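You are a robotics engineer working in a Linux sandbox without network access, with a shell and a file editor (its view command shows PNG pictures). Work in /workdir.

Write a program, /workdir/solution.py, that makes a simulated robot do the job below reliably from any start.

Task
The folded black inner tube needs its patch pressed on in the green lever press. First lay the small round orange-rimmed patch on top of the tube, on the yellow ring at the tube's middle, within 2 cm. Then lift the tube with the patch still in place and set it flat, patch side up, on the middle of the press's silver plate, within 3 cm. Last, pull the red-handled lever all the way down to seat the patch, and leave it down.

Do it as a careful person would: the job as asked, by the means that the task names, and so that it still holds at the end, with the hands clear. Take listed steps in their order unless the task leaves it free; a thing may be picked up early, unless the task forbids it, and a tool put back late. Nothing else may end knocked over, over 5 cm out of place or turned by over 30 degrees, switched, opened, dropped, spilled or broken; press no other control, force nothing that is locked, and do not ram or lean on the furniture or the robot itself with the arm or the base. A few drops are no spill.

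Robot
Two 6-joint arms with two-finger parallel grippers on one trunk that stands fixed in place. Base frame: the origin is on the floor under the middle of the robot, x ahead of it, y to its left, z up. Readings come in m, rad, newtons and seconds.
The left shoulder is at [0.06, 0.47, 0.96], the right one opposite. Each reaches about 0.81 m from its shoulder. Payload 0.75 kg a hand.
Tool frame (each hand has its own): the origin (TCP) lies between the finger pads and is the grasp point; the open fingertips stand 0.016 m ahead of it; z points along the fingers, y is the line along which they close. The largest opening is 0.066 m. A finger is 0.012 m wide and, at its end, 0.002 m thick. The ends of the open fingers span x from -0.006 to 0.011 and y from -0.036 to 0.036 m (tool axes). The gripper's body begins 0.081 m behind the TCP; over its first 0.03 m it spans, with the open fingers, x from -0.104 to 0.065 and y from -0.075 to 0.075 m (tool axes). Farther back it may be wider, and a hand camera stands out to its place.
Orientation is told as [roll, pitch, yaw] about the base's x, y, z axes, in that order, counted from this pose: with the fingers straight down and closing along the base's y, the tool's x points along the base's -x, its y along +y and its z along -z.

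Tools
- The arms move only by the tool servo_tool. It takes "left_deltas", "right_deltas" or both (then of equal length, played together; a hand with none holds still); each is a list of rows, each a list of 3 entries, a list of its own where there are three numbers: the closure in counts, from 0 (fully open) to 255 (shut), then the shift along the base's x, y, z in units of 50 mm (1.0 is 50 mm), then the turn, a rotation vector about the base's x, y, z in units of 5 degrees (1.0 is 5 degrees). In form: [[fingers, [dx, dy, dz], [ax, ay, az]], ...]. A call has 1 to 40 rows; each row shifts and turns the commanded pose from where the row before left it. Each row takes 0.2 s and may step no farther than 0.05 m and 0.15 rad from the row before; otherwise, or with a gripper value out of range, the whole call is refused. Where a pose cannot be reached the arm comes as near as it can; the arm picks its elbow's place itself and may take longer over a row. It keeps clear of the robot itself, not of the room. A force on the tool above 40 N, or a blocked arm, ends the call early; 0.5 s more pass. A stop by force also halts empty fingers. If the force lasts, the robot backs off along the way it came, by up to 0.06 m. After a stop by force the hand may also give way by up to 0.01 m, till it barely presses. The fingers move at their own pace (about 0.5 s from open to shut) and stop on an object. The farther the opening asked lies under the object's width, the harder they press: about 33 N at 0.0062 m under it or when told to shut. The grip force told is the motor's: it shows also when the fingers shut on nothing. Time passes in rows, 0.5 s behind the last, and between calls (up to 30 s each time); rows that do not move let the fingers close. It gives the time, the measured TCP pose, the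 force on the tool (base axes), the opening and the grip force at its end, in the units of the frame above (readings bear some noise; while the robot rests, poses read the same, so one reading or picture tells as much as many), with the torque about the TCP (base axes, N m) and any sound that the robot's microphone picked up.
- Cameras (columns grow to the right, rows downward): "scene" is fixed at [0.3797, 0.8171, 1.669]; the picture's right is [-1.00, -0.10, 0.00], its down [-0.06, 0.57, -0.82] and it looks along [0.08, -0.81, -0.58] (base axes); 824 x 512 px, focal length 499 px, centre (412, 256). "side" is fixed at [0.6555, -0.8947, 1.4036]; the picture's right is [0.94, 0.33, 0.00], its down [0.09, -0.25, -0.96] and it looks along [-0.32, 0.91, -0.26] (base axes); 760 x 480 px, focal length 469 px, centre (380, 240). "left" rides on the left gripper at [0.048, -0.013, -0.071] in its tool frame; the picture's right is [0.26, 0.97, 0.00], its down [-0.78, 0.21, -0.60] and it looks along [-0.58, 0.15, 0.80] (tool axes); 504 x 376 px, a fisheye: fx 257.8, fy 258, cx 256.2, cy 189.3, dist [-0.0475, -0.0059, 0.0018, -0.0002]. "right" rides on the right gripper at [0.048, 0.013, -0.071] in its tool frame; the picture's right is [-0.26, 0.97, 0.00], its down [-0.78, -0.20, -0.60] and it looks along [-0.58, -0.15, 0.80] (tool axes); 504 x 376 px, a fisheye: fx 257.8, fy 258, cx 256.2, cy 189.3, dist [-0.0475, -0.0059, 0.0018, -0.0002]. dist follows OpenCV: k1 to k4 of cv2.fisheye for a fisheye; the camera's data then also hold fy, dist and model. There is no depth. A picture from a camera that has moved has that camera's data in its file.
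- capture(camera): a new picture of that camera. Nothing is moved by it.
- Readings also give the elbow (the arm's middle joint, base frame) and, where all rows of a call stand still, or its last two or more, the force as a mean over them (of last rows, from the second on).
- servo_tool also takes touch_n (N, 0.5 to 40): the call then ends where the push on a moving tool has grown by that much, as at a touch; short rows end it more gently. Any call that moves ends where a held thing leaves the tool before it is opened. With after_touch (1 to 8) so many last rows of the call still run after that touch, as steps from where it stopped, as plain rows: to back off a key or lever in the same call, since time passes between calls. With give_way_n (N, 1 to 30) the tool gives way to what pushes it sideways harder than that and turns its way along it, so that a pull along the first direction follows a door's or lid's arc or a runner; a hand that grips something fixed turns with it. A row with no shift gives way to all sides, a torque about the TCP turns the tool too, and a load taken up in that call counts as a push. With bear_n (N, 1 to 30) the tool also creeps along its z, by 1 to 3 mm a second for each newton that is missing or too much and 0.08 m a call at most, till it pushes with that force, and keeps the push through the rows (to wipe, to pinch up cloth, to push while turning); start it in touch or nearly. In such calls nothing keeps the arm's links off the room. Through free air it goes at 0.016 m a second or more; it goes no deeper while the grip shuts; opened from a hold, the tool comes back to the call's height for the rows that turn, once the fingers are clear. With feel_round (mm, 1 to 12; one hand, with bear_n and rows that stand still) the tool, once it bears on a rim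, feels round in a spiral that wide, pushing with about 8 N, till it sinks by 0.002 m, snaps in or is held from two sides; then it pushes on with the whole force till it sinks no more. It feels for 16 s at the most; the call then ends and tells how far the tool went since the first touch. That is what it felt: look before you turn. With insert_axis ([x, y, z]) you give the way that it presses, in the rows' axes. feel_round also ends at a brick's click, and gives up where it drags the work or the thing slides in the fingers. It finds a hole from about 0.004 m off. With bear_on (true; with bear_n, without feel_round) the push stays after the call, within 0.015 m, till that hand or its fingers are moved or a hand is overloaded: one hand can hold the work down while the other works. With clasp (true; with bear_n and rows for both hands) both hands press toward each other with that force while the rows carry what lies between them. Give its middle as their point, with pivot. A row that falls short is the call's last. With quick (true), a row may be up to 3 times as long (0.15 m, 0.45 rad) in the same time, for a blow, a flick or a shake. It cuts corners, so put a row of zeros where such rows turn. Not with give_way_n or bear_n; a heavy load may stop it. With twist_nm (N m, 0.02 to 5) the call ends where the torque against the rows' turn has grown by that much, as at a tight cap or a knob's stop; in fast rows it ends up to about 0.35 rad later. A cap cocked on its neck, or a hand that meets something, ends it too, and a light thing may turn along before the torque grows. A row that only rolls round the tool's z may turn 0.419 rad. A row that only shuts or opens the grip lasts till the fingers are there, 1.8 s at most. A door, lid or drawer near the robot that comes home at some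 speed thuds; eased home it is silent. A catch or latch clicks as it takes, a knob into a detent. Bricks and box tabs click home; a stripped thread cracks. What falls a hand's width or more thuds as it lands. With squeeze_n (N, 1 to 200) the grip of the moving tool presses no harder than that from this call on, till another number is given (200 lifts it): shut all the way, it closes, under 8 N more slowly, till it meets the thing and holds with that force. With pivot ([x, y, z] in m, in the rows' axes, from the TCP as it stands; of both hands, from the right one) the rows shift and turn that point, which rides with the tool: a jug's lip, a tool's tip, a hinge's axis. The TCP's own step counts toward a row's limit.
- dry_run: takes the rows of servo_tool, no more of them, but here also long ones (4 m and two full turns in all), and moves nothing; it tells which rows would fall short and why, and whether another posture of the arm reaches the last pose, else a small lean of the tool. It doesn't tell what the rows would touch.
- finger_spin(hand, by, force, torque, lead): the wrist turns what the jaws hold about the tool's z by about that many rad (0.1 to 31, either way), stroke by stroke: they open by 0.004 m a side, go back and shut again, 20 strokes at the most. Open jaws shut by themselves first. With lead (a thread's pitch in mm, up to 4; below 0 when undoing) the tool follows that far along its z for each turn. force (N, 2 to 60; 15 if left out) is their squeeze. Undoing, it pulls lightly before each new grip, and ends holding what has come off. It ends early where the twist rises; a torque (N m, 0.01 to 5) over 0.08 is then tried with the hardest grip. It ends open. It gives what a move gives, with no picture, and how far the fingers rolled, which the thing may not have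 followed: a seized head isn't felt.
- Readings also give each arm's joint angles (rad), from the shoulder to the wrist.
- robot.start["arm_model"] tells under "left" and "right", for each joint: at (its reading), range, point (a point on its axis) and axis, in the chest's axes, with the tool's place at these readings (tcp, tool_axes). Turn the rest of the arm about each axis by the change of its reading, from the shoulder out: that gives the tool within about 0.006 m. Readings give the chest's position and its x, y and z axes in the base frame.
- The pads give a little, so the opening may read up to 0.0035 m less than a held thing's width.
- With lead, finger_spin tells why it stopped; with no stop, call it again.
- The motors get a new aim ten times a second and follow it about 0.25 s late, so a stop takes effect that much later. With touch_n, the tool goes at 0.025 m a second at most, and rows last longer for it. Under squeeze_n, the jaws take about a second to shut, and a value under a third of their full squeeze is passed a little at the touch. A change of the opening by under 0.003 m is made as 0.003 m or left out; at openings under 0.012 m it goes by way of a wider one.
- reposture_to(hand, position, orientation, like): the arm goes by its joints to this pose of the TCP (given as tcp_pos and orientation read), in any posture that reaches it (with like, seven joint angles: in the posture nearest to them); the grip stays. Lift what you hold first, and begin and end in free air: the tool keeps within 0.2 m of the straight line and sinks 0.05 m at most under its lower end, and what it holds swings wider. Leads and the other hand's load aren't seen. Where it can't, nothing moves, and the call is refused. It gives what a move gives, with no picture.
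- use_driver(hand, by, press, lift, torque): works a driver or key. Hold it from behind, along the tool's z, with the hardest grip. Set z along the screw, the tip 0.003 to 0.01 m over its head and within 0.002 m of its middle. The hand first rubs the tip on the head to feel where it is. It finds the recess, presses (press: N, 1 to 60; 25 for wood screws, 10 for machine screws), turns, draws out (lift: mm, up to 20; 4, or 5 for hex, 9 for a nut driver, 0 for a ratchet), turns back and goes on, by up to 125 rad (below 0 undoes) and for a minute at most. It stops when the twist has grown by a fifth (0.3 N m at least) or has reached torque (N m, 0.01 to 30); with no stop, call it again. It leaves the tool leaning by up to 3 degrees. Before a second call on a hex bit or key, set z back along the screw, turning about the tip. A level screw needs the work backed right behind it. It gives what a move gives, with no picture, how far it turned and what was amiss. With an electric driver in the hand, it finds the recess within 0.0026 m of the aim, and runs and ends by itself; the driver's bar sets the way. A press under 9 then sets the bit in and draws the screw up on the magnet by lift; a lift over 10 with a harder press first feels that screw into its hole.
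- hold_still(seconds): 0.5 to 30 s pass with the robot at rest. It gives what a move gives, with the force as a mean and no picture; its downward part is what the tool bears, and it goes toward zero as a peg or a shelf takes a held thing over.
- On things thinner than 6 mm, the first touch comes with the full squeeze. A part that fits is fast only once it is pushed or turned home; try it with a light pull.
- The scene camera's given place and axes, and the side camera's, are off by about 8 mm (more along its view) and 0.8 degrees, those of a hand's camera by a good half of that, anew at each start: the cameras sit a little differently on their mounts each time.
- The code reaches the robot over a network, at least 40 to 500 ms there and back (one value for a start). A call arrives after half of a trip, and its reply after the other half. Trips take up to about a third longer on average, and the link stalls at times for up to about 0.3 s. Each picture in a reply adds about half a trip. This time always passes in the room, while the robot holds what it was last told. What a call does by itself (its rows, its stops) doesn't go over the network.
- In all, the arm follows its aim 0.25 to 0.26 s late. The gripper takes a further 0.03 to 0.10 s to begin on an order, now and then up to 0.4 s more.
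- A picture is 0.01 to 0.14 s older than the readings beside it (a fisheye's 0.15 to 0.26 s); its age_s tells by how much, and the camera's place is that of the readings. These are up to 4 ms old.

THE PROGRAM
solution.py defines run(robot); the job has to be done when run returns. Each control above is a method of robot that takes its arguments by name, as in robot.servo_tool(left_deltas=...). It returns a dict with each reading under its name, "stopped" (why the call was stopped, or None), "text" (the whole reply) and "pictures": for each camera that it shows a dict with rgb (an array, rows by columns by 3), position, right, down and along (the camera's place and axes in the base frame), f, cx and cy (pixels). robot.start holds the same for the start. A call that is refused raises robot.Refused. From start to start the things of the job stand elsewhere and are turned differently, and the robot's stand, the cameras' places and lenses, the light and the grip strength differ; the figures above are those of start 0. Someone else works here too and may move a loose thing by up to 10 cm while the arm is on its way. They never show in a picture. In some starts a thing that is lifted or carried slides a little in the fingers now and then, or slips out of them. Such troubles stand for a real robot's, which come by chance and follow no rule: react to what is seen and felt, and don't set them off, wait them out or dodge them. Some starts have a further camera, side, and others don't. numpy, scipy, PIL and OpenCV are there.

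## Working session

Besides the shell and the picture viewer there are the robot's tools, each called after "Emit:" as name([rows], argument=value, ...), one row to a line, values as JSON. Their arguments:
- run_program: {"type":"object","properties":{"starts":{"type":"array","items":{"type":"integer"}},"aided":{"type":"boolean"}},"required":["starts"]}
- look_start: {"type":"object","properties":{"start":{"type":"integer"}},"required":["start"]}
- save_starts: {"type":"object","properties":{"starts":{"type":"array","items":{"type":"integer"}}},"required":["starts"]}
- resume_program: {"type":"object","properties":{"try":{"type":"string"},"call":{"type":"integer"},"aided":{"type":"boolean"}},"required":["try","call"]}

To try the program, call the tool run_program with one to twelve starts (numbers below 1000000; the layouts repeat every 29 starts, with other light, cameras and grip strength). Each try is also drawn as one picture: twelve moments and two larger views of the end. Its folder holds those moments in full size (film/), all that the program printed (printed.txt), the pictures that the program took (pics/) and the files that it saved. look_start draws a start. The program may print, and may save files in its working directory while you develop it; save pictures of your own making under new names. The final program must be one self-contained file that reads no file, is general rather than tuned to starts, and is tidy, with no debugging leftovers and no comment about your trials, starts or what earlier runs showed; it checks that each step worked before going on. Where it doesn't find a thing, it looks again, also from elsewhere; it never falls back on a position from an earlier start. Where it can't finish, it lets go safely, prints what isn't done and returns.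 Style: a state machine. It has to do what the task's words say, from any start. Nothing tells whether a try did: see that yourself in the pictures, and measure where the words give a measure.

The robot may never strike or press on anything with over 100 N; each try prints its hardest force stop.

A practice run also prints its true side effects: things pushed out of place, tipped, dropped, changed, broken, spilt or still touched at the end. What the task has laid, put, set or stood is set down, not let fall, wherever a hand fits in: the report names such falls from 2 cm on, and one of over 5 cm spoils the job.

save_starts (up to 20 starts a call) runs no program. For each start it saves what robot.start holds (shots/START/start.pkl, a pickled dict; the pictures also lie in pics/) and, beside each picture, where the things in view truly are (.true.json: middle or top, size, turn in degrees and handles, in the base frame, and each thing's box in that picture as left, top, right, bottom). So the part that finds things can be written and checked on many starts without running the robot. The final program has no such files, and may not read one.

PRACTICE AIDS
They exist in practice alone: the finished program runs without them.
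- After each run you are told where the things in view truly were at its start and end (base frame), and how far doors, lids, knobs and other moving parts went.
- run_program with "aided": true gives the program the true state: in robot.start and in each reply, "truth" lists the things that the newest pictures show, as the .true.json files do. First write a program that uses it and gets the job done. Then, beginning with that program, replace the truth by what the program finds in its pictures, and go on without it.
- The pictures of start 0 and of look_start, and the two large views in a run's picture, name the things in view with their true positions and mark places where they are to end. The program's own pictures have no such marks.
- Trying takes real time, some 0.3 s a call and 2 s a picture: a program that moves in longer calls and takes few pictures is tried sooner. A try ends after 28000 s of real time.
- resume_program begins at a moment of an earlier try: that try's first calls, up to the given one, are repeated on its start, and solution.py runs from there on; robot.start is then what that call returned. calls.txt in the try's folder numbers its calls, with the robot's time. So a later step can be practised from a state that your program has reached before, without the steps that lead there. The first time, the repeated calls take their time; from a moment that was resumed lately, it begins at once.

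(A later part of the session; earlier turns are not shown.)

```bash
cd /workdir && cat src/50_world.py src/60_plan.py
```

```text
# ---------------------------------------------------------------- what is known of the bench

@dataclass(eq=False)
class Thing:
    name: str
    find: Callable
    rise: float                  # of its origin over what it stands on
    pose: Pose = None            # None while it is not found
    seen_by: Arm = None          # the hand that last saw it there


@dataclass(eq=False)
class Load(Thing):
    """A thing that is carried, and how it is held."""
    rim: np.ndarray = None       # balls along its edge, in its own frame
    grip: np.ndarray = None      # where the fingertips go, in its own frame
    ahead: float = 0.0           # and how far past that place they go
    bear: float = 0.0            # how far the command goes below it, so that both fingertips touch down
    play: float = 0.0            # how far above it a fingertip may be on closing
    opening: float = 0.0
    widths: tuple = ()           # openings that mean a sound hold
    squeeze: float = 200.0
    tilt: float = 0.0            # the hand's best lean
    relay_cost: float = 0.0      # of setting it down on the way, in the planner's terms
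    tolerance: float = 0.0       # how far off its goal it may be seen to lie

    def grasp(self, pose, rot):
        """The tool pose that holds it as it lies at `pose`."""
        return tool_at(pose.at(self.grip) + self.ahead * heading(bearing(rot[:, 2])), rot)


class World:
    """Places are told in the frame in which the press was first found, to which each hand aligns itself."""

    def __init__(self):
        self.press = Thing("press", find_plate, PLATE_RISE)
        self.tub = Thing("tub", find_tub, 0.0)
        self.patch = Load("patch", find_patch, 0.0, rim=balls_round(0.003 * UP, PATCH_RADIUS, 0.003, 16),
                          grip=np.zeros(3), bear=0.004, play=0.001, opening=0.058, widths=(0.039, 0.047), squeeze=8.0,
                          tilt=np.radians(20), relay_cost=0.35, tolerance=0.015)
        self.tube = Load("tube", find_tube, TUBE_THICK, rim=TUBE_RIM, grip=VALVE + 0.003 * UP, ahead=0.003, play=0.004,
                         opening=0.03, widths=(0.003, 0.012), tilt=np.radians(38), relay_cost=0.8, tolerance=0.024)
        self.lever = 0.0

    def on_bench(self, point, margin=0.0):
        x, y, _ = self.press.pose.local(point)
        return BENCH_X[0] + margin < x < BENCH_X[1] - margin and BENCH_Y[0] + margin < y < BENCH_Y[1] - margin

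    def on_tube(self, point):
        return self.tube.pose is not None and np.all(np.abs(self.tube.pose.local(point)[:2]) < TUBE_HALF)

    def height(self, thing, point):
        """The height of a thing's origin when it lies at a place."""
        if thing is self.patch and self.on_tube(point):
            return self.tube.pose.pos[2]
        on_plate = isinstance(thing, Load) and np.all(np.abs(self.press.pose.local(point)[:2]) < PLATE_HALF)
        return BENCH_Z + PLATE_RISE * on_plate + thing.rise

    def base(self, load):
        """The thing on whose middle a load belongs."""
        return self.tube if load is self.patch else self.press

    def goal(self, load):
        return self.base(load).pose.pos + load.rise * UP

    def in_place(self, load):
        return load.seen_by is not None and flat(load.pose.pos - self.goal(load)) < load.tolerance

    def missing(self):
        return [thing for thing in (self.press, self.tube, self.patch) if thing.pose is None]

    def put(self, thing, pose, seen_by=None):
        """Note a thing's new pose, or None if it is lost. A patch on the tube goes along with it."""
        patch = self.patch
        if thing is self.tube and patch.pose is not None and self.on_tube(patch.pose.pos):
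            patch.pose = pose and pose @ thing.pose.inverse() @ patch.pose
            patch.seen_by = patch.seen_by if seen_by else None
        thing.pose, thing.seen_by = pose, seen_by

    def sight(self, thing, view, arm=None):
        """Seek a thing in a view, near its last place or else all over the bench; True if it is there.
        A hand that sees the fixed press, or anything that lies level, learns its own pose by it."""
        if thing.pose is not None:
            fit = thing.find(view, thing.pose, 0.06 if thing is self.press else 0.14)
        else:
            middle = self.press.pose.at([np.mean(BENCH_X), np.mean(BENCH_Y), thing.rise - PLATE_RISE])
            fit = thing.find(view, Pose.level(middle, self.press.pose.yaw), 0.33)
        if fit is None or not self.on_bench(fit.pose.pos, -0.04):
            return False
        if thing is self.press:
            arm.align(view, fit, thing.pose, known=[0, 1, 2, 3, 4, 5])
            thing.seen_by = arm
            return True
        seen, height = fit.pose, self.height(thing, fit.pose.pos)
        if arm is not None:
            seen = arm.align(view, fit, Pose.level([*seen.pos[:2], height], seen.yaw), known=[2, 3, 4], limit=25)
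        lies_askew = seen is None
        self.put(thing, fit.pose if lies_askew else Pose.level(view.onto(seen.pos, height), seen.yaw), arm)
        return True

    def observe(self, view, arm, held=None):
        """Note all that a hand's view shows."""
        for thing in (self.press, self.tube, self.patch):
            if thing is not held:
                self.sight(thing, view, arm)
        if self.tub.pose is None:
            self.sight(self.tub, view, arm)

    def obstacles(self, load=None, wary=1.0, handle=True):
        """What a hand with this load keeps clear of, as pairs of balls and the margin to them."""
        tall = [press_balls(self.press.pose, self.lever, handle)]
        low = [plate_balls(self.press.pose)]
        if self.tub.pose is not None:
            tall.append(tub_balls(self.tub.pose))
        if self.tube.pose is not None and load is not self.tube:
            low.append(placed(self.tube.pose, np.vstack([TUBE_RIM, VALVE_BALLS])))
        return [(np.vstack(tall), 0.04 * wary), (np.vstack(low), 0.015 * wary)]


# ---------------------------------------------------------------- planning: costs are 0 when easy and 1 at a limit

TILTS = np.radians([15, 22, 30, 38, 44, 50, 55])
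SWERVES = np.radians(np.arange(-75, 76, 15))         # of the fingers from the arm's own direction
HOVER = 0.05                                         # stand-off from a grasp
CARRY_GAP = 0.017                                    # between a carried thing and what it passes over
WORST_COST = 4.0


def ramp(value, easy, limit):
    return max(0.0, (value - easy) / (limit - easy)) ** 3


def crowding(balls, obstacles):
    """The cost of passing so close to the obstacles; what lies lower than all of the balls does not count."""
    floor = np.min(balls[:, 2] - balls[:, 3]) + 0.004
    return sum(ramp(gap(balls, group[group[:, 2] + group[:, 3] > floor]), margin, 0.0) for group, margin in obstacles)


def hand_body(opening):
    return np.vstack([HAND_BALLS, finger_balls(opening)])


def strain(arm, tool, body, obstacles):
    """The cost of a tool pose: reach, a nearly straight wrist, and clearance of the forearm and of `body`."""
    stretch = arm.stretch(tool)
    if stretch > 1.0:
        return ramp(stretch, 0.9, 0.995)
    elbow, wrist = arm.elbow(tool), arm.wrist(tool)
    bend = np.arccos(np.clip(unit(wrist - elbow) @ tool.normal, -1, 1))
    balls = np.vstack([placed(tool, body), balls_along(elbow, wrist, 0.035)])
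    return (ramp(stretch, 0.9, 0.995) + ramp(stretch, 0.45, 0.25) + 0.4 * ramp(bend, 0.4, 0.0)
            + crowding(balls, obstacles))


def way_out(tool):
    """The direction, back and up, in which a hand leaves a grasp."""
    return unit(UP - 2 * tool.normal)


def stand_off(tool, distance):
    return tool.plus(distance * way_out(tool))


def route(world, arm, start, end, body, obstacles, hold=None, bound=np.inf):
    """The cheapest way between two tool poses, if it costs less than `bound`: its cost and its path.
    With a load in `hold` it stays low and over the bench."""
    best = [end]
    rises = (0.0, 0.06, 0.12) if hold is None else (0.0,)
    for back, rise, shares in product((0.0, 0.03, 0.06, 0.1, 0.16), rises, ((0.5,), (0.15, 0.85), (0.3,), (0.75,))):
        detour = rise * UP - back * world.press.pose.rot[:, 0]
        path = [start.toward(end, share).plus(detour) for share in shares] + [end]
        cost = 0.5 * np.linalg.norm(detour)
        for pose in between([start, *path], 0.025, 0.15):
            cost += 0.25 * strain(arm, pose, body, obstacles)
            cost += 0.1 * (hold is not None and not world.on_bench((pose @ hold).pos, 0.015))
            if cost >= bound:
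                break
        else:
            bound, best = cost, path
    return bound, best


def vantages(world, arm, place):
    """Tool poses from which a hand's camera sees a place, best first."""
    body, obstacles = hand_body(FULL_OPENING), world.obstacles(wary=2.0)
    options = []
    for swerve in np.radians([0, -25, 25, 50]):
        azimuth = bearing(place - arm.shoulder) + swerve
        tools = {back: tool_at(place + 0.11 * UP - back * heading(azimuth), grip_rotation(azimuth, np.radians(30)))
                 for back in (0.08, 0.12, 0.16, 0.2, 0.25, 0.32, 0.4)}
        options.append(min(((strain(arm, tool, body, obstacles) + back + 0.05 * abs(swerve), tool)
                            for back, tool in tools.items()), key=lambda option: option[0]))
    return [tool for cost, tool in sorted(options, key=lambda option: option[0]) if cost < 1.2]


def standing_cost(arm, tool, body, obstacles):
    """The cost of coming in to a tool pose, and of leaving it."""
    cost = strain(arm, tool, body, obstacles)
    return cost if cost > 1 else max(cost, strain(arm, stand_off(tool, HOVER), body, obstacles))


def laden_body(load, hold):
    return np.vstack([hand_body(load.opening), placed(hold, load.rim)])


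@dataclass
class Carry:
    cost: float
    arm: Arm = None
    rot: np.ndarray = None       # of the hand as it takes the load
    end: Pose = None             # of the load
    path: list = None            # of the load, as far as over the end
    relay: bool = False          # whether it ends on the bench, to be taken on from there


def carry_height(world, load):
    return max(world.goal(load)[2], world.height(load, load.pose.pos)) + CARRY_GAP


def plan_placing(world, arm, load, tool, hold, place, bound=np.inf):
    """The best way to a place for a load that a hand, lifted to `tool`, has in `hold`."""
    body, obstacles = laden_body(load, hold), world.obstacles(load)
    ends = []
    for swerve in SWERVES:
        swing = wrap(bearing(place - arm.shoulder) + swerve - bearing(tool.normal))
        end = Pose.level(place, (tool @ hold).yaw + swing)
        cost = standing_cost(arm, end @ hold.inverse(), body, obstacles)
        if cost < 1:
            ends.append((cost + 0.04 * swerve ** 2 + 0.02 * swing ** 2, end))
    best = Carry(bound)
    for cost, end in sorted(ends, key=lambda option: option[0]):
        if cost < best.cost:
            over = end.plus((carry_height(world, load) - place[2]) * UP) @ hold.inverse()
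            way, path = route(world, arm, tool, over, body, obstacles, hold, best.cost - cost)
            if way < best.cost - cost:
                best = Carry(cost + way, arm, tool.rot, end, [pose @ hold for pose in path])
    return best


def plan_leg(world, arm, load, source, place, bound):
    """The best way, cheaper than `bound`, for one arm to take a load from a pose to a place."""
    body, obstacles = hand_body(load.opening), world.obstacles(load)
    picks = []
    for tilt, swerve in product(TILTS, SWERVES):
        tool = load.grasp(source, grip_rotation(bearing(source.at(load.grip) - arm.shoulder) + swerve, tilt))
        cost = standing_cost(arm, tool, body, obstacles)
        if cost < 1:
            comfort = 0.04 * swerve ** 2 + 0.5 * (tilt - load.tilt) ** 2 + ramp(tilt, np.radians(40), np.radians(60))
            picks.append((cost + comfort, tool))
    best, lift = Carry(bound), (carry_height(world, load) - source.pos[2]) * UP
    for cost, tool in sorted(picks, key=lambda pick: pick[0]):
        if cost < best.cost:
            leg = plan_placing(world, arm, load, tool.plus(lift), tool.inverse() @ source, place, best.cost - cost)
            if leg.arm:
                best = replace(leg, cost=cost + leg.cost)
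    return best


def relay_places(world, arms, load, count):
    """Free places on the bench that lie within easy reach of all these arms."""
    obstacles = world.obstacles(load, wary=2.0)
    options = []
    for x, y in product(np.arange(*BENCH_X, 0.015), np.arange(*BENCH_Y, 0.015)):
        pose = Pose.level(world.press.pose.at([x, y, load.rise - PLATE_RISE]), load.pose.yaw)
        distance = flat(pose.pos - load.pose.pos)
        if world.on_bench(pose.pos, 0.035) and distance > 0.03 and world.height(load, pose.pos) < pose.pos[2] + 0.005:
            reach = sum(ramp(flat(pose.at(load.grip) - arm.shoulder), 0.6, 0.76) for arm in arms)
            options.append((reach + crowding(placed(pose, load.rim), obstacles) + distance, pose.pos))
    return [place for _, place in sorted(options, key=lambda option: option[0])[:count]]


def plan_carry(world, arms, load):
    """The next carry on a load's way to its goal: straight there, or to where another grasp can take it on."""
    def direct(source, bound):
        legs = [plan_leg(world, arm, load, source, world.goal(load), bound) for arm in arms]
        return min(legs, key=lambda leg: leg.cost)

    best = direct(load.pose, WORST_COST)
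    if best.cost > 2 * load.relay_cost:
        for place, arm in product(relay_places(world, arms, load, 5), arms):
            first = plan_leg(world, arm, load, load.pose, place, best.cost - load.relay_cost)
            if first.arm:
                second = direct(first.end, best.cost - load.relay_cost - first.cost)
                if second.arm:
                    best = replace(first, cost=first.cost + load.relay_cost + second.cost, relay=True)
    return best if best.arm else None
```

```bash
cd /workdir && cat src/70_job.py; cat xlog.py trace.py
```

```text
# ---------------------------------------------------------------- the job

LEVER_TILT = np.radians(100)     # fingers a little upward: the arm stays bent, and the pull runs along them
HANDLE_DEPTH = 0.017             # of the handle's middle behind the grasp point
MOST_VISITS = 24                 # to any one state


class Failed(Exception):
    """The job cannot go on."""


class Job:
    """A state machine: each state is a method that returns the next state, or None at the end."""

    def __init__(self, robot):
        self.robot, self.world = robot, World()
        self.arms = [Arm(robot, side) for side in ("left", "right")]
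        self.cameras = [name for name in ("scene", "side") if name in robot.start["pictures"]]
        self.arm = None              # the arm that is away from home
        self.load = None             # the thing being worked on
        self.plan = None             # how it is to be carried
        self.hold = None             # its pose in the tool's frame while it is held
        self.hinge = None            # of the lever, as the hand on its handle reckons it
        self.lever_down = False

    def run(self):
        state, visits = self.survey, Counter()
        try:
            while state is not None:
                visits[state] += 1
                if visits[state] > MOST_VISITS:
                    raise Failed(f"too many attempts at '{state.__name__}'")
                try:
                    state = state()
                except Stopped:
                    state = self.recover
        except (Failed, self.robot.Refused) as reason:
            self.give_up(reason)

    # ------------------------------------------------------------ finding out

    def survey(self):
        """Seek what is not found yet with the fixed cameras."""
        world = self.world
        for view in self.fixed_views():
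            if world.press.pose is None:
                world.press.pose = find_press(view)
            for thing in (world.tube, world.patch, world.tub):
                if world.press.pose is not None and thing.pose is None:
                    world.sight(thing, view)
            if not world.missing():
                return self.decide
        return self.search_press if world.press.pose is None else self.search_bench

    def search_press(self):
        """Seek the press with the hands' cameras, from close to their homes."""
        for arm, swerve in product(self.arms, np.radians([-20, -45, 0, 20, 45])):
            self.use(arm)
            arm.go(Pose(arm.home.pos + [-0.06, 0, 0.05], grip_rotation(swerve, np.radians(50))))
            seen = find_press(arm.look())
            if seen is not None:
                self.world.press.pose = Pose.level([*seen.pos[:2], BENCH_Z + PLATE_RISE], seen.yaw)
                return self.survey
        raise Failed("the press is not to be seen")

    def search_bench(self):
        """Look the bench over with the hands' cameras."""
        world = self.world
        for x, y in [(-0.03, -0.22), (-0.03, -0.35), (0.0, -0.05), (0.1, -0.25), (0.0, 0.1)]:
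            place = world.press.pose.at([x, y, -PLATE_RISE])
            for arm in [self.arm] if self.hold else self.nearest_arms(place):
                for vantage in vantages(world, arm, place)[:1]:
                    self.look_from(arm, vantage)
                    if not world.missing():
                        return self.decide
        raise Failed(" and ".join(thing.name for thing in world.missing()) + " not to be seen")

    def decide(self):
        """Choose the first step that is not done yet."""
        world = self.world
        if self.hold:
            return self.carry
        self.load = next((load for load in (world.patch, world.tube) if not world.in_place(load)), None)
        if self.load is None:
            return self.grip_lever
        self.plan = plan_carry(world, self.arms, self.load)
        if self.plan is None and self.load.seen_by is not None:
            raise Failed(f"no arm can bring the {self.load.name} to its place")
        self.use(self.plan.arm if self.plan else self.nearest_arms(self.load.pose.pos)[0])
        return self.pick if self.load.seen_by is self.arm else self.inspect

    def inspect(self):
        """Have the working hand look at the press, at the load and at the other loose thing."""
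        world = self.world
        self.look_at(world.press)
        self.load.seen_by = None
        for thing in (self.load, world.tube, world.patch):
            if not self.look_at(thing):
                world.put(thing, None)
                return self.survey
        return self.decide

    # ------------------------------------------------------------ carrying the patch and the tube

    def pick(self):
        """Steer the fingers onto the load, with a new look at every step."""
        world, arm, load = self.world, self.arm, self.load
        planned = load.pose.pos
        self.travel(stand_off(load.grasp(load.pose, self.plan.rot), HOVER), load)
        arm.set_opening(load.opening)
        for _ in range(10):
            if not world.sight(load, arm.look(), arm) or flat(load.pose.pos - planned) > 0.03:
                break
            grasp = load.grasp(load.pose, self.plan.rot)
            miss = arm.pose.at(TIP) - grasp.at(TIP)
            higher_tip = miss[2] + abs(arm.pose.rot[2, 1]) * arm.opening / 2
            if flat(miss) < 0.0035 and higher_tip < load.play:
                return self.lift
            off_line = flat(miss - miss[2] * way_out(grasp) / way_out(grasp)[2])
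            if miss[2] > 0.028 or off_line > 0.012:
                arm.go(stand_off(grasp, 0.025), speed=0.05)
            elif miss[2] > 0.014 or off_line > 0.005:
                arm.go(stand_off(grasp, 0.01), speed=0.05)
            else:
                arm.go(grasp.plus(-load.bear * UP), speed=0.04)
        return self.withdraw

    def lift(self):
        """Close the fingers and raise the load."""
        arm, load = self.arm, self.load
        arm.set_opening(max(load.widths[0] - 0.007, 0.0), squeeze_n=load.squeeze)
        if not self.holding():
            return self.withdraw
        self.hold = arm.pose.inverse() @ load.pose
        arm.go(self.carrying_pose(), speed=0.04, within=0.005)
        return self.carry

    def carry(self):
        """Bring the held load over its goal, or over a place from which another grasp takes it on."""
        world, arm, load = self.world, self.arm, self.load
        if not self.check_hold():
            return self.withdraw
        start = self.carrying_pose()
        leg = plan_placing(world, arm, load, start, self.hold, self.destination(), WORST_COST)
        if leg.arm is None:
            places = relay_places(world, self.arms, load, 20) + relay_places(world, [arm], load, 5)
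            legs = (plan_placing(world, arm, load, start, self.hold, place, WORST_COST) for place in places)
            leg = next((replace(leg, relay=True) for leg in legs if leg.arm), None)
            if leg is None:
                raise Failed(f"there is no place within reach for the {load.name}")
        self.plan = replace(leg, relay=leg.relay or self.plan.relay)
        poses = between([start @ self.hold, *leg.path], 0.015, 0.1)
        for stage in np.array_split(poses, np.ceil(len(poses) / 5)):
            arm.go(*(pose @ self.hold.inverse() for pose in stage), speed=0.06)
            if not self.check_hold():
                return self.withdraw
            if flat(self.destination() - leg.end.pos) > 0.03:
                return self.carry
        return self.set_down

    def set_down(self):
        """Lower the load, steering by what it is to lie on, until it rests there."""
        world, arm, load = self.world, self.arm, self.load
        for allowed in (0.004, 0.005, 0.006, 0.008, 0.012, 0.02, 0.03):
            if not self.plan.relay and world.base(load) is world.tube and world.tube.seen_by is None:
                world.put(world.tube, None)
                return self.survey
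            place = Pose(self.destination(), self.plan.end.rot)
            miss = (arm.pose @ self.hold).pos - place.pos
            if flat(miss) > 0.03:
                return self.carry
            if flat(miss) < allowed and miss[2] < 0.003:
                break
            height = -0.003 if flat(miss) < allowed else 0.009
            arm.go(place.plus(height * UP) @ self.hold.inverse(), speed=0.03)
            if not self.check_hold():
                break
        return self.withdraw

    def withdraw(self):
        """Open the hand and draw it clear."""
        arm, load = self.arm, self.load
        if self.hold:
            pose = arm.pose @ self.hold
            self.world.put(load, Pose.level([*pose.pos[:2], self.world.height(load, pose.pos)], pose.yaw))
        self.hold, load.seen_by = None, None
        arm.set_opening(load.opening, squeeze_n=200)
        clear = HOVER - (arm.pose.at(TIP)[2] - load.pose.at(load.grip)[2])
        arm.go(stand_off(arm.pose, max(clear, 0.01)), speed=0.05, within=0.01)
        arm.set_opening(FULL_OPENING)
        return self.inspect

    def recover(self):
        """After a stop, back away from whatever was met."""
        arm, world = self.arm, self.world
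        if self.hold and not self.holding():
            return self.withdraw
        arm.go(arm.pose.plus([-0.025, 0.0, 0.0 if self.hold else 0.015]), speed=0.04)
        if self.hold or world.missing():
            return self.survey
        arm.set_opening(FULL_OPENING)
        return self.inspect if self.load else self.decide

    # ------------------------------------------------------------ the lever

    def grip_lever(self):
        """Steer the nearer hand onto the red handle and close it."""
        world = self.world
        press, handle = world.press.pose, handle_pose(world.press.pose, world.lever)
        self.use(self.nearest_arms(handle.pos)[0])
        arm, rot = self.arm, grip_rotation(press.yaw, LEVER_TILT)

        def facing_handle(distance):
            return Pose(handle.pos + (HANDLE_DEPTH - distance) * rot[:, 2], rot)

        self.travel(facing_handle(0.14))
        for distance in (0.07, 0.0):
            for shift in ([0, 0, 0], [0.03, 0, -0.02], [0, 0.03, 0], [0, -0.06, 0]):
                if any(shift):
                    arm.go(arm.pose.shifted(shift))
                seen = find_handle(arm.look(), handle, 0.08)
                if seen is not None:
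                    break
            else:
                raise Failed("the lever's handle is not to be seen")
            handle = Pose(seen.pos, handle.rot)
            arm.go(facing_handle(distance), speed=0.06, within=0.004)
        arm.set_opening(0.0, squeeze_n=200)
        self.hinge = handle.pos + press.rot @ (HINGE - handle_at(world.lever)[0])
        return self.pull_lever if arm.opening > HANDLE_RADIUS else self.release_lever

    def pull_lever(self):
        """Draw the handle along its arc, stroke by stroke, until it goes no farther."""
        world, arm = self.world, self.arm
        axis, stalls = -world.press.pose.rot[:, 1], 0
        while stalls < (2 if world.lever > LEVER_TRAVEL - np.radians(3) else 4) and arm.opening > HANDLE_RADIUS:
            stroke = np.radians(5 if world.lever < LEVER_TRAVEL - np.radians(8) else 2.5)
            start, radial = arm.pose, unit(arm.pose.pos - self.hinge)
            give = np.clip(0.0003 * (arm.force @ radial), -0.005, 0.005) * radial
            end = Pose(start.swung(self.hinge, turn(stroke * axis)).pos + give, start.rot)
            arm.play(between([start, end], 0.007, 0.1))
            gain = np.arcsin(np.cross(radial, unit(arm.pose.pos - self.hinge)) @ axis)
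            world.lever += gain
            stalls = stalls + 1 if gain < np.radians(0.8) else 0
            if world.lever > LEVER_TRAVEL + np.radians(6):
                break
        self.lever_down = arm.opening > HANDLE_RADIUS and stalls > 0 and world.lever > LEVER_TRAVEL - np.radians(5)
        world.lever = np.clip(world.lever, 0.0, LEVER_TRAVEL)
        return self.release_lever

    def release_lever(self):
        """Let go of the handle and draw back."""
        self.arm.set_opening(FULL_OPENING)
        self.arm.go(self.arm.pose.shifted([0, 0, -0.11]), speed=0.06)
        return self.check_lever if self.lever_down else self.grip_lever

    def check_lever(self):
        """With the hands clear, see that the lever has stayed down."""
        world = self.world
        self.use(None)
        for view in self.fixed_views():
            angle = lever_angle(view, world.press.pose)
            if angle is not None:
                if angle < LEVER_TRAVEL - np.radians(12):
                    world.lever, self.lever_down = angle, False
                    return self.grip_lever
                break
        print("Done: the patch is on the tube, the tube is on the plate and the lever is down.")
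        return None

    def give_up(self, reason):
        """Set down what is held, take the hand away and tell what is left undone."""
        world, arm = self.world, self.arm
        try:
            if self.hold:
                held = (arm.pose @ self.hold).pos
                arm.go(arm.pose.plus((world.height(self.load, held) - held[2]) * UP), speed=0.03, within=0.005)
            if arm is not None:
                arm.set_opening(FULL_OPENING)
                arm.go(arm.pose.shifted([0, 0, -HOVER]), speed=0.05)
                self.hold = None
                self.use(None)
        except (Stopped, self.robot.Refused):
            print("The hand could not be taken home.")
        known = not world.missing()
        steps = {"the patch is not on the ring": known and world.in_place(world.patch),
                 "the tube is not on the plate": known and world.in_place(world.tube),
                 "the lever is not down": self.lever_down}
        print(f"Not finished ({reason}): " + ", ".join(step for step, done in steps.items() if not done) + ".")

    # ------------------------------------------------------------ helpers

    def fixed_views(self):
        return (View(self.robot.capture(camera=name)["pictures"][name]) for name in self.cameras)

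    def nearest_arms(self, place):
        return sorted(self.arms, key=lambda arm: flat(place - arm.shoulder))

    def use(self, arm):
        """Make this the working arm; the other one goes home first."""
        if self.arm not in (None, arm):
            self.travel(self.arm.home)
        self.arm = arm

    def travel(self, end, load=None):
        """Move the working hand to a pose, round whatever stands in the way."""
        arm, world = self.arm, self.world
        path = [end]
        if world.press.pose is not None:
            _, path = route(world, arm, arm.pose, end, hand_body(arm.opening), world.obstacles(load, wary=1.8))
        arm.go(*path)

    def look_from(self, arm, vantage):
        self.use(arm)
        self.travel(vantage)
        self.world.observe(self.without_load(arm.look()), arm, self.load if self.hold else None)

    def look_at(self, thing):
        """See a thing with the working hand, from other sides if need be, unless it has already; True if it has."""
        for vantage in vantages(self.world, self.arm, thing.pose.pos):
            if thing.seen_by is not self.arm:
                self.look_from(self.arm, vantage)
        return thing.seen_by is self.arm

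    def without_load(self, view):
        """A hand's view with what a held tube covers left out."""
        if self.hold and self.load is self.world.tube:
            outline = TUBE_OUTLINE.points
            view.hide((self.arm.pose @ self.hold).at(np.vstack([outline, outline - TUBE_THICK * UP])), 8)
        return view

    def holding(self):
        return self.load.widths[0] < self.arm.opening < self.load.widths[1]

    def carrying_pose(self):
        """The tool pose that holds the load level over its present place, at the height for carrying."""
        held = self.arm.pose @ self.hold
        return Pose.level([*held.pos[:2], carry_height(self.world, self.load)], held.yaw) @ self.hold.inverse()

    def destination(self):
        return self.plan.end.pos if self.plan.relay else self.world.goal(self.load)

    def check_hold(self):
        """Whether the load is still in the hand. Also notes if it has slid there, and where it is to go."""
        world, arm, load = self.world, self.arm, self.load
        if not self.holding():
            return False
        view = arm.look()
        expected = arm.pose @ self.hold
        fit = load.find(view, expected, 0.03)
        if fit is not None:
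            seen, rim = fit.drawn_toward(expected, [0.002] * 3 + [0.02] * 3), load.rim[:, :3]
            slid = np.linalg.norm(seen.at(rim) - expected.at(rim), axis=1).max()
            self.slid=slid
            if slid > 0.004 and np.linalg.norm(seen.at(load.grip) - expected.at(load.grip)) < 0.025:
                self.hold = arm.pose.inverse() @ seen
        world.base(load).seen_by = None
        world.sight(world.base(load), self.without_load(view), arm)
        return True


def run(robot):
    Job(robot).run()

import pickle
class Rec:
    """dev: records every reply"""
    def __init__(s,robot): s._r=robot; s.start=robot.start; s.Refused=robot.Refused; s.log=[('start',{},robot.start)]; s.T={}; s._t(robot.start)
    def _t(s,r):
        for t in r.get('truth') or []: s.T[t['name']]=t
    def __getattr__(s,n):
        f=getattr(s._r,n)
        def g(**k):
            r=f(**k); s.log.append((n,k,r)); s._t(r); return r
        return g
    def save(s): pickle.dump(s.log,open('log.pkl','wb'))
def mm(v): return np.round(np.asarray(v)*1e3,1).tolist()
def dg(v): return np.round(np.degrees(v),1).tolist()

# ---- dev only
import time as _time
_run=run
def run(robot):
    rec=Rec(robot); job=Job(rec); rec.notes=[]
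    N={'patch':'tube patch','tube':'folded inner tube','press':'vulcaniser plate'}
    def tnow():
        for n,k,r in reversed(rec.log):
            if 't' in r: return r['t']
    def say(*a): print('%3d %5.1f'%(len(rec.log)-1,tnow()),*a,file=OUT); 
    OUT=open('trace.txt','w'); brief=[]
    def wrapstate(name):
        f=getattr(Job,name)
        def g(self):
            x=''
            if name in('pick','carry') and self.plan: x='%s %s tilt %d az %d cost %.2f %s'%(self.load.name,self.arm.side,round(np.degrees(np.arccos(-self.plan.rot[2,2]))),np.degrees(bearing(self.plan.rot[:,2])),self.plan.cost,'RELAY' if self.plan.relay else '')
            if name=='withdraw': x='w %.1f'%(self.arm.opening*1e3)
            if name=='release_lever': x='angle %.1f down %s'%(np.degrees(self.world.lever),self.lever_down)
            if name not in ('decide',):
                say(name.upper(),x)
                brief.append(name+('(%s %s %d%s)'%(self.load.name,self.arm.side[0],round(np.degrees(np.arccos(-self.plan.rot[2,2]))),' R'*self.plan.relay) if name=='pick' else '(%.0f)'%(self.arm.opening*1e3) if name=='withdraw' else '(%.0f)'%np.degrees(self.world.lever) if name=='release_lever' else ''))
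            try: return f(self)
            except Stopped as e: say('  STOPPED',str(e)[:90]); brief.append('STOP'); raise
        g.__name__=name; setattr(Job,name,g)
    for n in 'survey search_press search_bench decide inspect pick lift carry set_down withdraw recover grip_lever pull_lever release_lever check_lever'.split(): wrapstate(n)
    _s=World.sight
    def sight(self,thing,view,arm=None):
        guess=thing.pose; cam=view.camera; ok=_s(self,thing,view,arm)
        rec.notes.append((len(rec.log)-1,thing.name,ok,guess and (guess.pos,guess.rot),(cam.pos,cam.rot),(view.camera.pos,view.camera.rot),ok and (thing.pose.pos,thing.pose.rot),np.packbits(view.blind>0)))
        if thing.name=='tub':
            if ok and guess and flat(guess.pos-thing.pose.pos)>.025: say('   tub moved',mm(thing.pose.pos-guess.pos))
            return ok
        x=''
        if ok:
            t=rec.T.get(N.get(thing.name)); pl=rec.T.get(N['press'])
            if t and pl and thing is not self.press: x='err %s'%mm(self.press.pose.local(thing.pose.pos)[:2]-np.array(t['centre'])[:2]+pl['top'][:2])
            if arm:
                x+=' chi %.0f cam %s'%(arm.chi,np.round((view.camera.pos-cam.pos)*1e3).tolist())
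                if thing.pose.tilt>1e-3: x+=' ASKEW %.1f'%np.degrees(thing.pose.tilt)
                if thing is job.load and flat(arm.pose.pos-thing.pose.at(thing.grip))<.07:
                    F=Pose.level(thing.pose.at(thing.grip),bearing(arm.pose.normal)); x+=' tip %s roll %.1f'%(mm(F.local(arm.pose.at(TIP))),np.degrees(arm.pose.rot[2,1]))
        if job.hold and arm:
            h=arm.pose@job.hold; x+=' held-goal %s tilt %.1f slid %.1f'%(mm(h.pos-job.destination()) if thing.pose else '',np.degrees(h.tilt),1e3*getattr(job,'slid',-1)); job.slid=-.001
            t=rec.T.get(N[job.load.name])
            if t: x+=' z %.3f true %s %s'%(h.pos[2]-job.load.rise,t['foot_top_z'][0],t['tilt'])
        say('   saw' if ok else '   no',thing.name,x)
        return ok
    World.sight=sight
    try: job.run()
    finally:
        w=job.world; print(' '.join(brief))
        if not w.missing(): print('t %.0f believed misses'%tnow(),mm(flat(w.patch.pose.pos-w.goal(w.patch))),mm(flat(w.tube.pose.pos-w.goal(w.tube))),'mounts',[a.mount is not None for a in job.arms])
        OUT.close(); rec.save(); pickle.dump(rec.notes,open('notes.pkl','wb'))
```

```bash
cd /workdir && cat e6.py; ls runs | tail -30; cat runs/011_start0/printed.txt | head -40; cat lk.py nv.py sheet.py lib.py
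```

```text
def run(robot):
    rec=Rec(robot); job=Job(rec); w=job.world; job.survey(); load=job.load=w.tube; job.use(job.arms[0]); arm=job.arm
    def tt():
        arm.look(); t=rec.T['folded inner tube']; return '%d/%d/%.0f'%(t['tilt'],t['yaw'],(t['foot_top_z'][0]-.88)*1e3)
    try:
      for ahead,h in [(.003,.003),(-.003,.003),(0,.003),(.007,.003),(.003,.008),(-.002,.008),(.011,.003)]:
        load.ahead=ahead; load.grip=VALVE+h*UP
        job.inspect(); job.plan=plan_leg(w,arm,load,load.pose,w.goal(load),WORST_COST)
        if job.pick()!=job.lift: print(ahead,h,'no pick'); job.withdraw(); continue
        F=Pose.level(load.pose.at(VALVE),bearing(arm.pose.normal)); tip=mm(F.local(arm.pose.at(TIP))); a=tt()
        s='%d tip %s tilt %.0f off-axis %.0f'%(len(rec.log)-1,tip,np.degrees(np.arccos(-arm.pose.normal[2])),np.degrees(wrap(bearing(arm.pose.normal)-load.pose.yaw-np.pi)))
        p0=arm.pose
        try:
            job.lift(); b=tt(); w1=arm.opening; p=arm.pose
            arm.go(p.plus([-.02,.02,0]).moved(np.r_[0,0,0,0,0,.2]),p,speed=.06); c=tt(); w2=arm.opening
            arm.go(p0,speed=.03,within=.004); print(s,a,b,c,mm([w1,w2]))
        except Stopped as e: print(s,a,'STOP',str(e)[:70])
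        job.withdraw()
    finally: rec.save()
003_start4
004_start13
005_start14
005_start17
006_start14
007_start12
007_start2
007_start3
007_start7
008_start12
008_start2
008_start3
008_start7
009_start0
010_start0
011_start0
011_start10
011_start13
011_start5
0.003 0.003 no pick
27 tip [-0.4, -0.1, 2.0] tilt 50 off-axis 33 0/90/0 1/89/38 1/89/47 [6.7, 6.7]
52 tip [3.3, -0.5, 1.2] tilt 50 off-axis 33 0/89/0 0/89/36 20/67/-3 [6.7, 5.9]
77 tip [9.7, 0.4, 3.9] tilt 50 off-axis 61 0/64/0 1/63/38 2/63/42 [3.7, 3.3]
100 tip [4.9, 0.2, 9.0] tilt 50 off-axis 61 0/63/0 7/62/16 7/62/26 [5.6, 5.6]
123 tip [-3.3, -0.4, 3.4] tilt 50 off-axis 62 0/62/0 0/62/38 1/62/44 [5.9, 5.9]
146 tip [11.2, -0.9, 1.0] tilt 55 off-axis 62 0/62/0 1/62/34 1/62/43 [3.3, 3.3]
from nv import *
run=sys.argv[1]; cols=int(sys.argv[2]); k=float(sys.argv[3]); want=[int(a) for a in sys.argv[4:]]
M={'press':plate_model,'tube':tube_model,'patch':patch_model}
d=glob.glob(f'/workdir/runs/{run}*')[0]; L=pickle.load(open(d+'/log.pkl','rb'))
N=[n for n in notes(run) if n['idx'] in want]; ims=[]
for i in want:
    ns=[n for n in N if n['idx']==i]
    if ns:
        v=ns[-1]['view']; v.camera=ns[-1]['cam2']; v.blind[:]=0
        items=[(n['res'],M[n['name']],None) if n['ok'] else (n['guess'],M[n['name']],(255,255,0)) for n in ns if n['name'] in M]
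    else: v=View(list(L[i][2]['pictures'].values())[0]); v.blind[:]=0; items=[]
    im=full(v,items,str(i),k); im=(255*(im/255.)**.75).astype(np.uint8)
    ims.append(cv2.resize(im,(int(504*k),int(376*k)),interpolation=cv2.INTER_AREA))
show(ims,cols)
from dbg import *
import glob,sys
def notes(run,name=None):
    d=glob.glob(f'/workdir/runs/{run}*')[0]
    L=pickle.load(open(d+'/log.pkl','rb')); N=pickle.load(open(d+'/notes.pkl','rb'))
    T={}
    for idx,nm,ok,guess,cam,cam2,res,blind in N:
        if name and nm!=name: continue
        r=L[idx][2]
        if not r.get('pictures'): continue
        pic=list(r['pictures'].values())[0]
        v=View(pic); v.camera=Pose(*cam); v.blind=np.unpackbits(blind)[:v.blind.size].reshape(v.blind.shape).astype(np.float32)
        T={}
        for n,k,rr in L[:idx+1]:
            for t in rr.get('truth') or []: T[t['name']]=t
        yield dict(idx=idx,name=nm,ok=ok,guess=guess and Pose(*guess),view=v,cam2=Pose(*cam2),res=res and Pose(*res),T=T,cam=list(r['pictures'])[0])
def full(v,items,label='',k=1.0):
    im=np.asarray(v.picture['rgb']).copy()
    im[v.blind>0]=(im[v.blind>0]*0.6+np.array([0,0,60])).astype(np.uint8)
    im=cv2.resize(im,None,fx=k,fy=k,interpolation=cv2.INTER_CUBIC)
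    for pose,model,col in items:
        if pose is None or pose is False: continue
        for e in model(pose.local(v.camera.pos)):
            uv,n,off,vis,f=trace(v,pose,e,3.4)
            for p,o,vv,ff in zip(uv,off,vis,f):
                q=np.clip(p*k,-999,3000)
                cv2.circle(im,(int(q[0]),int(q[1])),1,col or ((0,255,0) if ff and abs(o)<1.6 else (255,0,255) if vv else (0,0,255)),-1)
    if v.fisheye: im=im[::-1,::-1].copy()
    cv2.putText(im,label,(3,14),0,.5,(0,255,255),2); return im
if __name__=='__main__':
    M={'press':plate_model,'tube':tube_model,'patch':patch_model}
    run,name=sys.argv[1:3]; lo,hi=(int(a) for a in sys.argv[3:5]); ims=[]
    for n in notes(run,name):
        if not(lo<=n['idx']<=hi) or not n['view'].fisheye: continue
        v=n['view']; g=n['guess']
        if g is not None and n['ok']: g=Pose(*(lambda p:(p.pos,p.rot))(n['cam2']@v.camera.inverse()@g))
        v.camera=n['cam2']
        ims.append(full(v,[(g,M[name],(255,255,0)),(n['res'],M[name],None)],'%d %s'%(n['idx'],n['ok'])))
    print(len(ims)); show(ims[:16],4)
import sys,cv2,numpy as np,glob,os
def sheet(files,cols=3,out='view/z.png',k=1.0):
    L=[]
    for f in files:
        im=cv2.imread(f)
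        if im.shape[0]==376: im=im[::-1,::-1].copy()
        s=376*k/im.shape[0]; im=cv2.resize(im,None,fx=s,fy=s,interpolation=cv2.INTER_AREA if s<1 else cv2.INTER_CUBIC)
        W=int(504*k); H=int(376*k); o=np.zeros((H,W,3),np.uint8); x0=max(0,(im.shape[1]-W)//2); c=im[:H,x0:x0+W]; o[:c.shape[0],:c.shape[1]]=c
        cv2.putText(o,os.path.basename(f)[:-4],(4,16),0,.55,(0,255,255),2); L.append(o)
    while len(L)%cols: L.append(np.zeros_like(L[0]))
    cv2.imwrite(out,np.vstack([np.hstack(L[i:i+cols]) for i in range(0,len(L),cols)]))
if __name__=='__main__':
    run=sys.argv[1]; cols=int(sys.argv[2]); k=float(sys.argv[3])
    fs=[]
    for pat in sys.argv[4:]: fs+=sorted(glob.glob(f'runs/{run}*/pics/{pat}.png'))
    sheet(fs,cols,k=k)
import glob as _g
exec(compile(''.join(open(f).read() for f in sorted(_g.glob('/workdir/src/*.py'))),'/workdir/_all.py','exec'))
open('/workdir/_all.py','w').write(''.join(open(f).read() for f in sorted(_g.glob('/workdir/src/*.py'))))
```

```bash
cd /workdir && cat runs/010_start0/trace.txt | head -150
```

```text
  0   0.0 SURVEY 
  1   0.0    saw tube err [1.6, 1.9]
  1   0.0    saw patch err [3.6, -1.1]
  1   0.0 INSPECT 
  3   7.0    saw press  chi 2 cam [16.0, 13.0, -6.0]
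  3   7.0    saw tube err [0.2, -0.2] chi 1 cam [-3.0, -4.0, 7.0]
  3   7.0    saw patch err [3.1, -0.8] chi 3 cam [1.0, -1.0, -1.0]
  3   7.0    tub moved [-76.0, -4.4, 0.0]
  5  11.2    no press 
  5  11.2    saw tube err [-2.8, -1.1] chi 0 cam [-0.0, -0.0, 1.0]
  5  11.2    saw patch err [-4.0, -2.8] chi 3 cam [0.0, 0.0, -3.0]
  5  11.2    tub moved [99.8, 32.5, 0.0]
  5  11.2 PICK patch right tilt 44 az 29 cost 0.10 
  8  14.9    saw patch err [-5.9, -5.0] chi 0 cam [-0.0, -0.0, -2.0] tip [-23.3, -2.3, 36.7] roll -0.4
 10  16.6    saw patch err [-5.1, -5.6] chi 0 cam [0.0, -1.0, 0.0] tip [-17.3, -0.7, 11.9] roll -0.2
 12  18.3    saw patch err [-4.9, -6.4] chi 0 cam [0.0, -0.0, 0.0] tip [-6.0, 0.4, 6.2] roll -0.2
 14  20.0    saw patch err [-3.5, -6.7] chi 0 cam [0.0, -0.0, 0.0] tip [1.3, 4.2, -1.3] roll 0.2
 16  21.5    saw patch err [-3.3, -7.2] chi 0 cam [-0.0, -0.0, -0.0] tip [3.8, 1.8, -1.1] roll -0.0
 18  23.1    saw patch err [-3.8, -7.3] chi 0 cam [0.0, -0.0, 0.0] tip [3.7, 1.2, -1.4] roll 0.6
 20  24.5    saw patch err [-3.4, -7.5] chi 0 cam [0.0, -0.0, -0.0] tip [2.1, 1.0, -1.3] roll 0.4
 20  24.5 LIFT 
 21  30.6 WITHDRAW w 48.1
 25  36.4 INSPECT 
 27  38.1    no press 
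 27  38.1    saw tube err [-6.6, -3.9] chi 1 cam [-0.0, -1.0, 3.0]
 27  38.1    saw patch err [-5.9, -4.9] chi 1 cam [1.0, -0.0, -2.0]
 27  38.1    tub moved [-35.9, -24.2, 0.0]
 27  38.1 PICK patch right tilt 38 az 28 cost 0.07 
 30  41.9    saw patch err [-5.4, -7.7] chi 0 cam [-0.0, -0.0, -1.0] tip [-24.6, 0.1, 49.0] roll 0.0
 32  43.8    saw patch err [-4.6, -8.1] chi 0 cam [-0.0, 0.0, 1.0] tip [-10.5, 2.3, 21.4] roll 0.0
 34  45.5    saw patch err [-3.7, -8.2] chi 0 cam [0.0, -0.0, -0.0] tip [-6.6, 2.6, 1.2] roll 0.1
 36  47.0    saw patch err [-3.1, -8.9] chi 0 cam [-0.0, -0.0, -0.0] tip [-4.1, 1.7, 5.3] roll -0.2
 38  48.7    saw patch err [-2.9, -8.7] chi 0 cam [0.0, -0.0, 0.0] tip [-1.5, -0.4, -1.2] roll -0.0
 38  48.7 LIFT 
 41  54.4 CARRY patch right tilt 38 az 28 cost 0.07 
 42  54.4    no tube  held-goal [100.5, -160.7, 18.6] tilt 0.1 slid 3.0 z 0.909 true 0.908 1
 44  57.9    saw tube err [-2.0, -7.8] chi 1 cam [0.0, 0.0, 2.0] held-goal [60.8, -96.5, 24.0] tilt 1.0 slid 2.7 z 0.914 true 0.91 2
 46  61.4    saw tube err [-0.2, -5.6] chi 0 cam [0.0, 0.0, 1.0] held-goal [18.0, -38.8, 26.3] tilt 1.1 slid 2.7 z 0.916 true 0.912 2
 48  63.9    saw tube err [1.9, -4.9] chi 0 cam [-0.0, 0.0, 0.0] held-goal [-9.6, 0.9, 17.4] tilt 0.1 slid 2.8 z 0.907 true 0.903 1
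 48  63.9 SET_DOWN 
 50  65.9    saw tube err [2.2, -5.1] chi 0 cam [0.0, 0.0, -0.0] held-goal [-2.0, 0.7, 9.0] tilt 0.2 slid 2.7 z 0.899 true 0.895 0
 52  68.0    saw tube err [2.3, -5.2] chi 0 cam [0.0, 0.0, 0.0] held-goal [2.8, 1.8, 2.5] tilt 0.8 slid 3.3 z 0.893 true 0.888 1
 52  68.0 WITHDRAW w 41.8
 55  72.8 INSPECT 
 57  74.9    saw press  chi 0 cam [-2.0, 0.0, -0.0]
 57  74.9    saw tube err [-1.8, -2.8] chi 0 cam [-1.0, -1.0, 1.0]
 57  74.9    saw patch err [0.4, -0.6] chi 2 cam [2.0, 2.0, -1.0]
 58  84.0 INSPECT 
 60  87.4    saw press  chi 3 cam [9.0, 14.0, -0.0]
 60  87.4    saw tube err [1.9, -1.5] chi 0 cam [0.0, 0.0, -0.0]
 60  87.4    no patch 
 62  92.3    saw press  chi 0 cam [1.0, -1.0, 1.0]
 62  92.3    saw tube err [-0.3, -0.3] chi 0 cam [-1.0, -0.0, -0.0] tip [-24.2, -59.3, 95.7] roll 0.2
 62  92.3    saw patch err [1.0, -0.0] chi 1 cam [1.0, -0.0, -0.0]
 62  92.3    tub moved [32.1, -19.8, 0.0]
 62  92.3 PICK tube left tilt 50 az -52 cost 0.40 
 65  99.3    saw tube err [5.3, 0.3] chi 0 cam [0.0, 0.0, 0.0] tip [-27.2, -4.9, 36.9] roll -0.4
 67 101.4    saw tube err [5.5, 0.0] chi 0 cam [-0.0, 0.0, -1.0] tip [-13.6, 2.7, 13.4] roll -0.1
 69 103.2    saw tube err [5.6, 0.4] chi 0 cam [-0.0, -0.0, 0.0] tip [-3.8, -2.1, 2.0] roll -0.1
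 71 104.9    saw tube err [5.1, 1.1] chi 0 cam [-0.0, 0.0, -1.0] tip [1.7, -1.2, 8.2] roll 0.0
 73 106.8    saw tube err [5.2, 1.7] chi 0 cam [0.0, -0.0, 0.0] tip [1.5, -1.1, -2.1] roll -0.3
 73 106.8 LIFT 
 76 111.6 CARRY tube left tilt 50 az -52 cost 0.40 
 77 111.6    no press  held-goal [-34.5, -241.0, 15.5] tilt 0.5 slid -1.0 z 0.916 true 0.881 14
 79 115.3    saw press  chi 0 cam [0.0, -3.0, -1.0] held-goal [-44.8, -188.9, 28.4] tilt 1.6 slid -1.0 z 0.928 true 0.896 13
 81 118.0    saw press  chi 0 cam [1.0, 0.0, 1.0] held-goal [-39.4, -112.0, 27.5] tilt 1.3 slid -1.0 z 0.927 true 0.897 12
 83 120.7    saw press  chi 0 cam [-1.0, -1.0, 1.0] held-goal [-31.4, -40.4, 27.5] tilt 1.5 slid -1.0 z 0.928 true 0.898 12
 85 123.2    saw press  chi 1 cam [-1.0, 1.0, -1.0] held-goal [-2.1, -4.6, 17.9] tilt 0.6 slid -1.0 z 0.918 true 0.899 10
 85 123.2 SET_DOWN 
 87 125.2    saw press  chi 2 cam [-0.0, 1.0, -1.0] held-goal [1.8, 0.6, 14.5] tilt 1.4 slid -1.0 z 0.915 true 0.899 9
 89 127.3    no press  held-goal [0.9, 0.3, -1.4] tilt 0.0 slid -1.0 z 0.899 true 0.9 0
 89 127.3 WITHDRAW w 5.9
 92 132.1 INSPECT 
 94 134.9    saw press  chi 0 cam [0.0, 1.0, 1.0]
 94 134.9    saw tube err [-0.7, 0.6] chi 1 cam [-1.0, 1.0, 1.0]
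 94 134.9    saw patch err [-0.2, -0.0] chi 2 cam [1.0, -0.0, -0.0]
 96 137.8    saw press  chi 1 cam [-0.0, -1.0, 2.0]
 96 137.8    saw tube err [-0.6, 0.2] chi 1 cam [-0.0, -0.0, 0.0]
 96 137.8    saw patch err [0.2, -0.7] chi 2 cam [0.0, -0.0, -0.0]
 96 137.8 PICK tube left tilt 50 az -8 cost 0.29 
 99 142.4    saw tube err [4.3, -0.7] chi 0 cam [0.0, -0.0, 0.0] tip [-29.0, 0.1, 38.3] roll 0.2
101 144.5    saw tube err [5.3, -1.0] chi 0 cam [0.0, -0.0, -0.0] tip [-15.1, -0.4, 15.1] roll 0.6
103 146.4    saw tube err [4.2, -0.4] chi 0 cam [0.0, 0.0, -0.0] tip [-1.2, -1.2, 5.5] roll 0.4
105 148.1    saw tube err [2.2, 1.1] chi 0 cam [0.0, 0.0, -1.0] tip [7.7, 0.5, -2.1] roll -0.1
107 149.8    saw tube err [3.0, -0.0] chi 0 cam [0.0, -0.0, -0.0] tip [5.7, 1.2, -0.8] roll -0.1
107 149.8 LIFT 
110 154.3 CARRY tube left tilt 50 az -8 cost 0.29 
111 154.3    saw press  chi 1 cam [0.0, -0.0, -1.0] held-goal [-15.7, -35.9, 15.7] tilt 0.4 slid -1.0 z 0.916 true 0.899 6
112 157.6   STOPPED stopped in row 6 (left hand): the held thing left the tool; the commanded pose is now the 
112 157.6 RECOVER 
112 157.6 WITHDRAW w 0.0
115 161.3 INSPECT 
117 163.7    saw press  chi 0 cam [0.0, -0.0, 1.0]
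117 163.7    saw tube err [-1.2, 0.0] chi 1 cam [-1.0, 0.0, 1.0] tip [-33.0, -12.5, 109.0] roll -0.9
117 163.7    saw patch err [-0.6, -0.1] chi 2 cam [0.0, -0.0, -1.0]
117 163.7 PICK tube left tilt 50 az -53 cost 0.23 
120 169.3    saw tube err [2.6, -4.8] chi 0 cam [0.0, -0.0, 1.0] tip [-30.9, -0.8, 41.3] roll -1.4
122 171.3    saw tube err [1.9, -3.9] chi 0 cam [0.0, 0.0, -1.0] tip [-13.4, -1.1, 13.3] roll -0.9
124 173.2    saw tube err [2.7, -4.6] chi 0 cam [-0.0, 0.0, -0.0] tip [-4.9, -0.5, 2.4] roll -0.5
126 174.8    saw tube err [2.4, -3.7] chi 0 cam [-0.0, 0.0, -0.0] tip [-2.0, 0.0, 6.0] roll -0.1
128 176.5    no tube 
128 176.5 WITHDRAW w 30.0
131 181.0 INSPECT 
133 183.1    saw press  chi 0 cam [1.0, -0.0, 0.0]
133 183.1    saw tube err [-1.4, -0.1] chi 1 cam [-1.0, 0.0, 1.0] tip [-41.6, -24.7, 102.5] roll 0.3
133 183.1    saw patch err [-0.3, -0.3] chi 3 cam [1.0, 0.0, -1.0]
133 183.1 PICK tube left tilt 50 az -53 cost 0.23 
136 188.7    saw tube err [3.7, -4.4] chi 0 cam [0.0, -0.0, 1.0] tip [-26.5, -0.5, 44.5] roll -0.1
138 190.7    saw tube err [2.8, -3.0] chi 0 cam [0.0, 0.0, -1.0] tip [-12.9, -2.5, 14.2] roll -0.9
140 192.6    saw tube err [3.5, -3.7] chi 0 cam [-0.0, 0.0, -0.0] tip [-3.8, -0.3, 5.1] roll -0.1
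142 194.3    no tube 
142 194.3 WITHDRAW w 30.0
145 199.1 INSPECT 
147 201.3    saw press  chi 0 cam [0.0, -0.0, 0.0]
147 201.3    saw tube err [-1.2, -0.1] chi 1 cam [-1.0, 0.0, 1.0] tip [-40.2, -25.7, 99.3] roll 0.5
147 201.3    saw patch err [-0.2, -0.1] chi 2 cam [0.0, -0.0, -1.0]
147 201.3 PICK tube left tilt 50 az -53 cost 0.23 
150 206.8    saw tube err [3.9, -3.8] chi 0 cam [0.0, -0.0, 1.0] tip [-28.4, -0.7, 44.8] roll -0.3
152 208.9    saw tube err [3.3, -2.0] chi 0 cam [0.0, 0.0, -1.0] tip [-14.1, -2.5, 14.0] roll -0.9
154 210.9    saw tube err [3.9, -3.2] chi 0 cam [0.0, -0.0, 1.0] tip [-3.7, 0.4, 8.6] roll 0.3
156 212.7    no tube 
156 212.7 WITHDRAW w 30.0
159 217.1 INSPECT 
161 219.3    saw press  chi 0 cam [0.0, -1.0, 0.0]
161 219.3    saw tube err [-1.3, -0.1] chi 1 cam [-1.0, 0.0, 1.0] tip [-41.2, -22.5, 102.7] roll 0.7
161 219.3    saw patch err [-0.3, -0.3] chi 2 cam [1.0, 0.0, -1.0]
161 219.3 PICK tube left tilt 50 az -53 cost 0.23 
164 224.8    saw tube err [4.1, -3.6] chi 0 cam [0.0, -0.0, 0.0] tip [-28.2, -0.3, 46.0] roll 0.0
166 227.0    saw tube err [3.6, -2.4] chi 0 cam [0.0, 0.0, -1.0] tip [-14.3, -1.8, 15.9] roll -0.7
168 228.8    saw tube err [4.7, -3.5] chi 0 cam [-0.0, 0.0, -0.0] tip [-3.4, -1.8, 7.0] roll -0.0
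170 230.6    no tube 
170 230.6 WITHDRAW w 30.0
173 235.0 INSPECT 
175 237.4    saw press  chi 0 cam [0.0, 0.0, 0.0]
175 237.4    saw tube err [-1.2, -0.1] chi 1 cam [-1.0, 0.0, 1.0] tip [-40.0, -20.8, 102.1] roll 0.8
175 237.4    saw patch err [-0.4, -0.3] chi 2 cam [1.0, -0.0, -1.0]
175 237.4 PICK tube left tilt 50 az -53 cost 0.23 
178 243.0    saw tube err [5.0, -2.7] chi 0 cam [0.0, -0.0, 0.0] tip [-30.7, -5.3, 43.0] roll -0.5
180 245.2    saw tube err [4.1, -2.0] chi 0 cam [0.0, 0.0, -1.0] tip [-12.9, -0.7, 14.8] roll -0.5
182 247.0    no tube 
182 247.0 WITHDRAW w 30.0
185 251.5 INSPECT 
187 253.8    saw press  chi 0 cam [0.0, -0.0, 0.0]
187 253.8    saw tube err [-1.3, -0.2] chi 1 cam [-1.0, 0.0, 1.0] tip [-40.0, -21.5, 101.4] roll 1.0
187 253.8    saw patch err [-0.3, -0.4] chi 2 cam [0.0, -0.0, -1.0]
187 253.8 PICK tube left tilt 50 az -53 cost 0.23 
190 259.6    saw tube err [4.7, -2.6] chi 0 cam [-0.0, -0.0, 0.0] tip [-28.4, -2.9, 43.2] roll -0.7
192 261.6    saw tube err [4.1, -1.7] chi 0 cam [0.0, 0.0, -1.0] tip [-13.7, -2.0, 13.8] roll -0.5
194 263.4    saw tube err [3.2, -1.1] chi 0 cam [0.0, -0.0, 0.0] tip [-1.1, 0.7, 7.2] roll -0.1
196 265.2    no tube 
```

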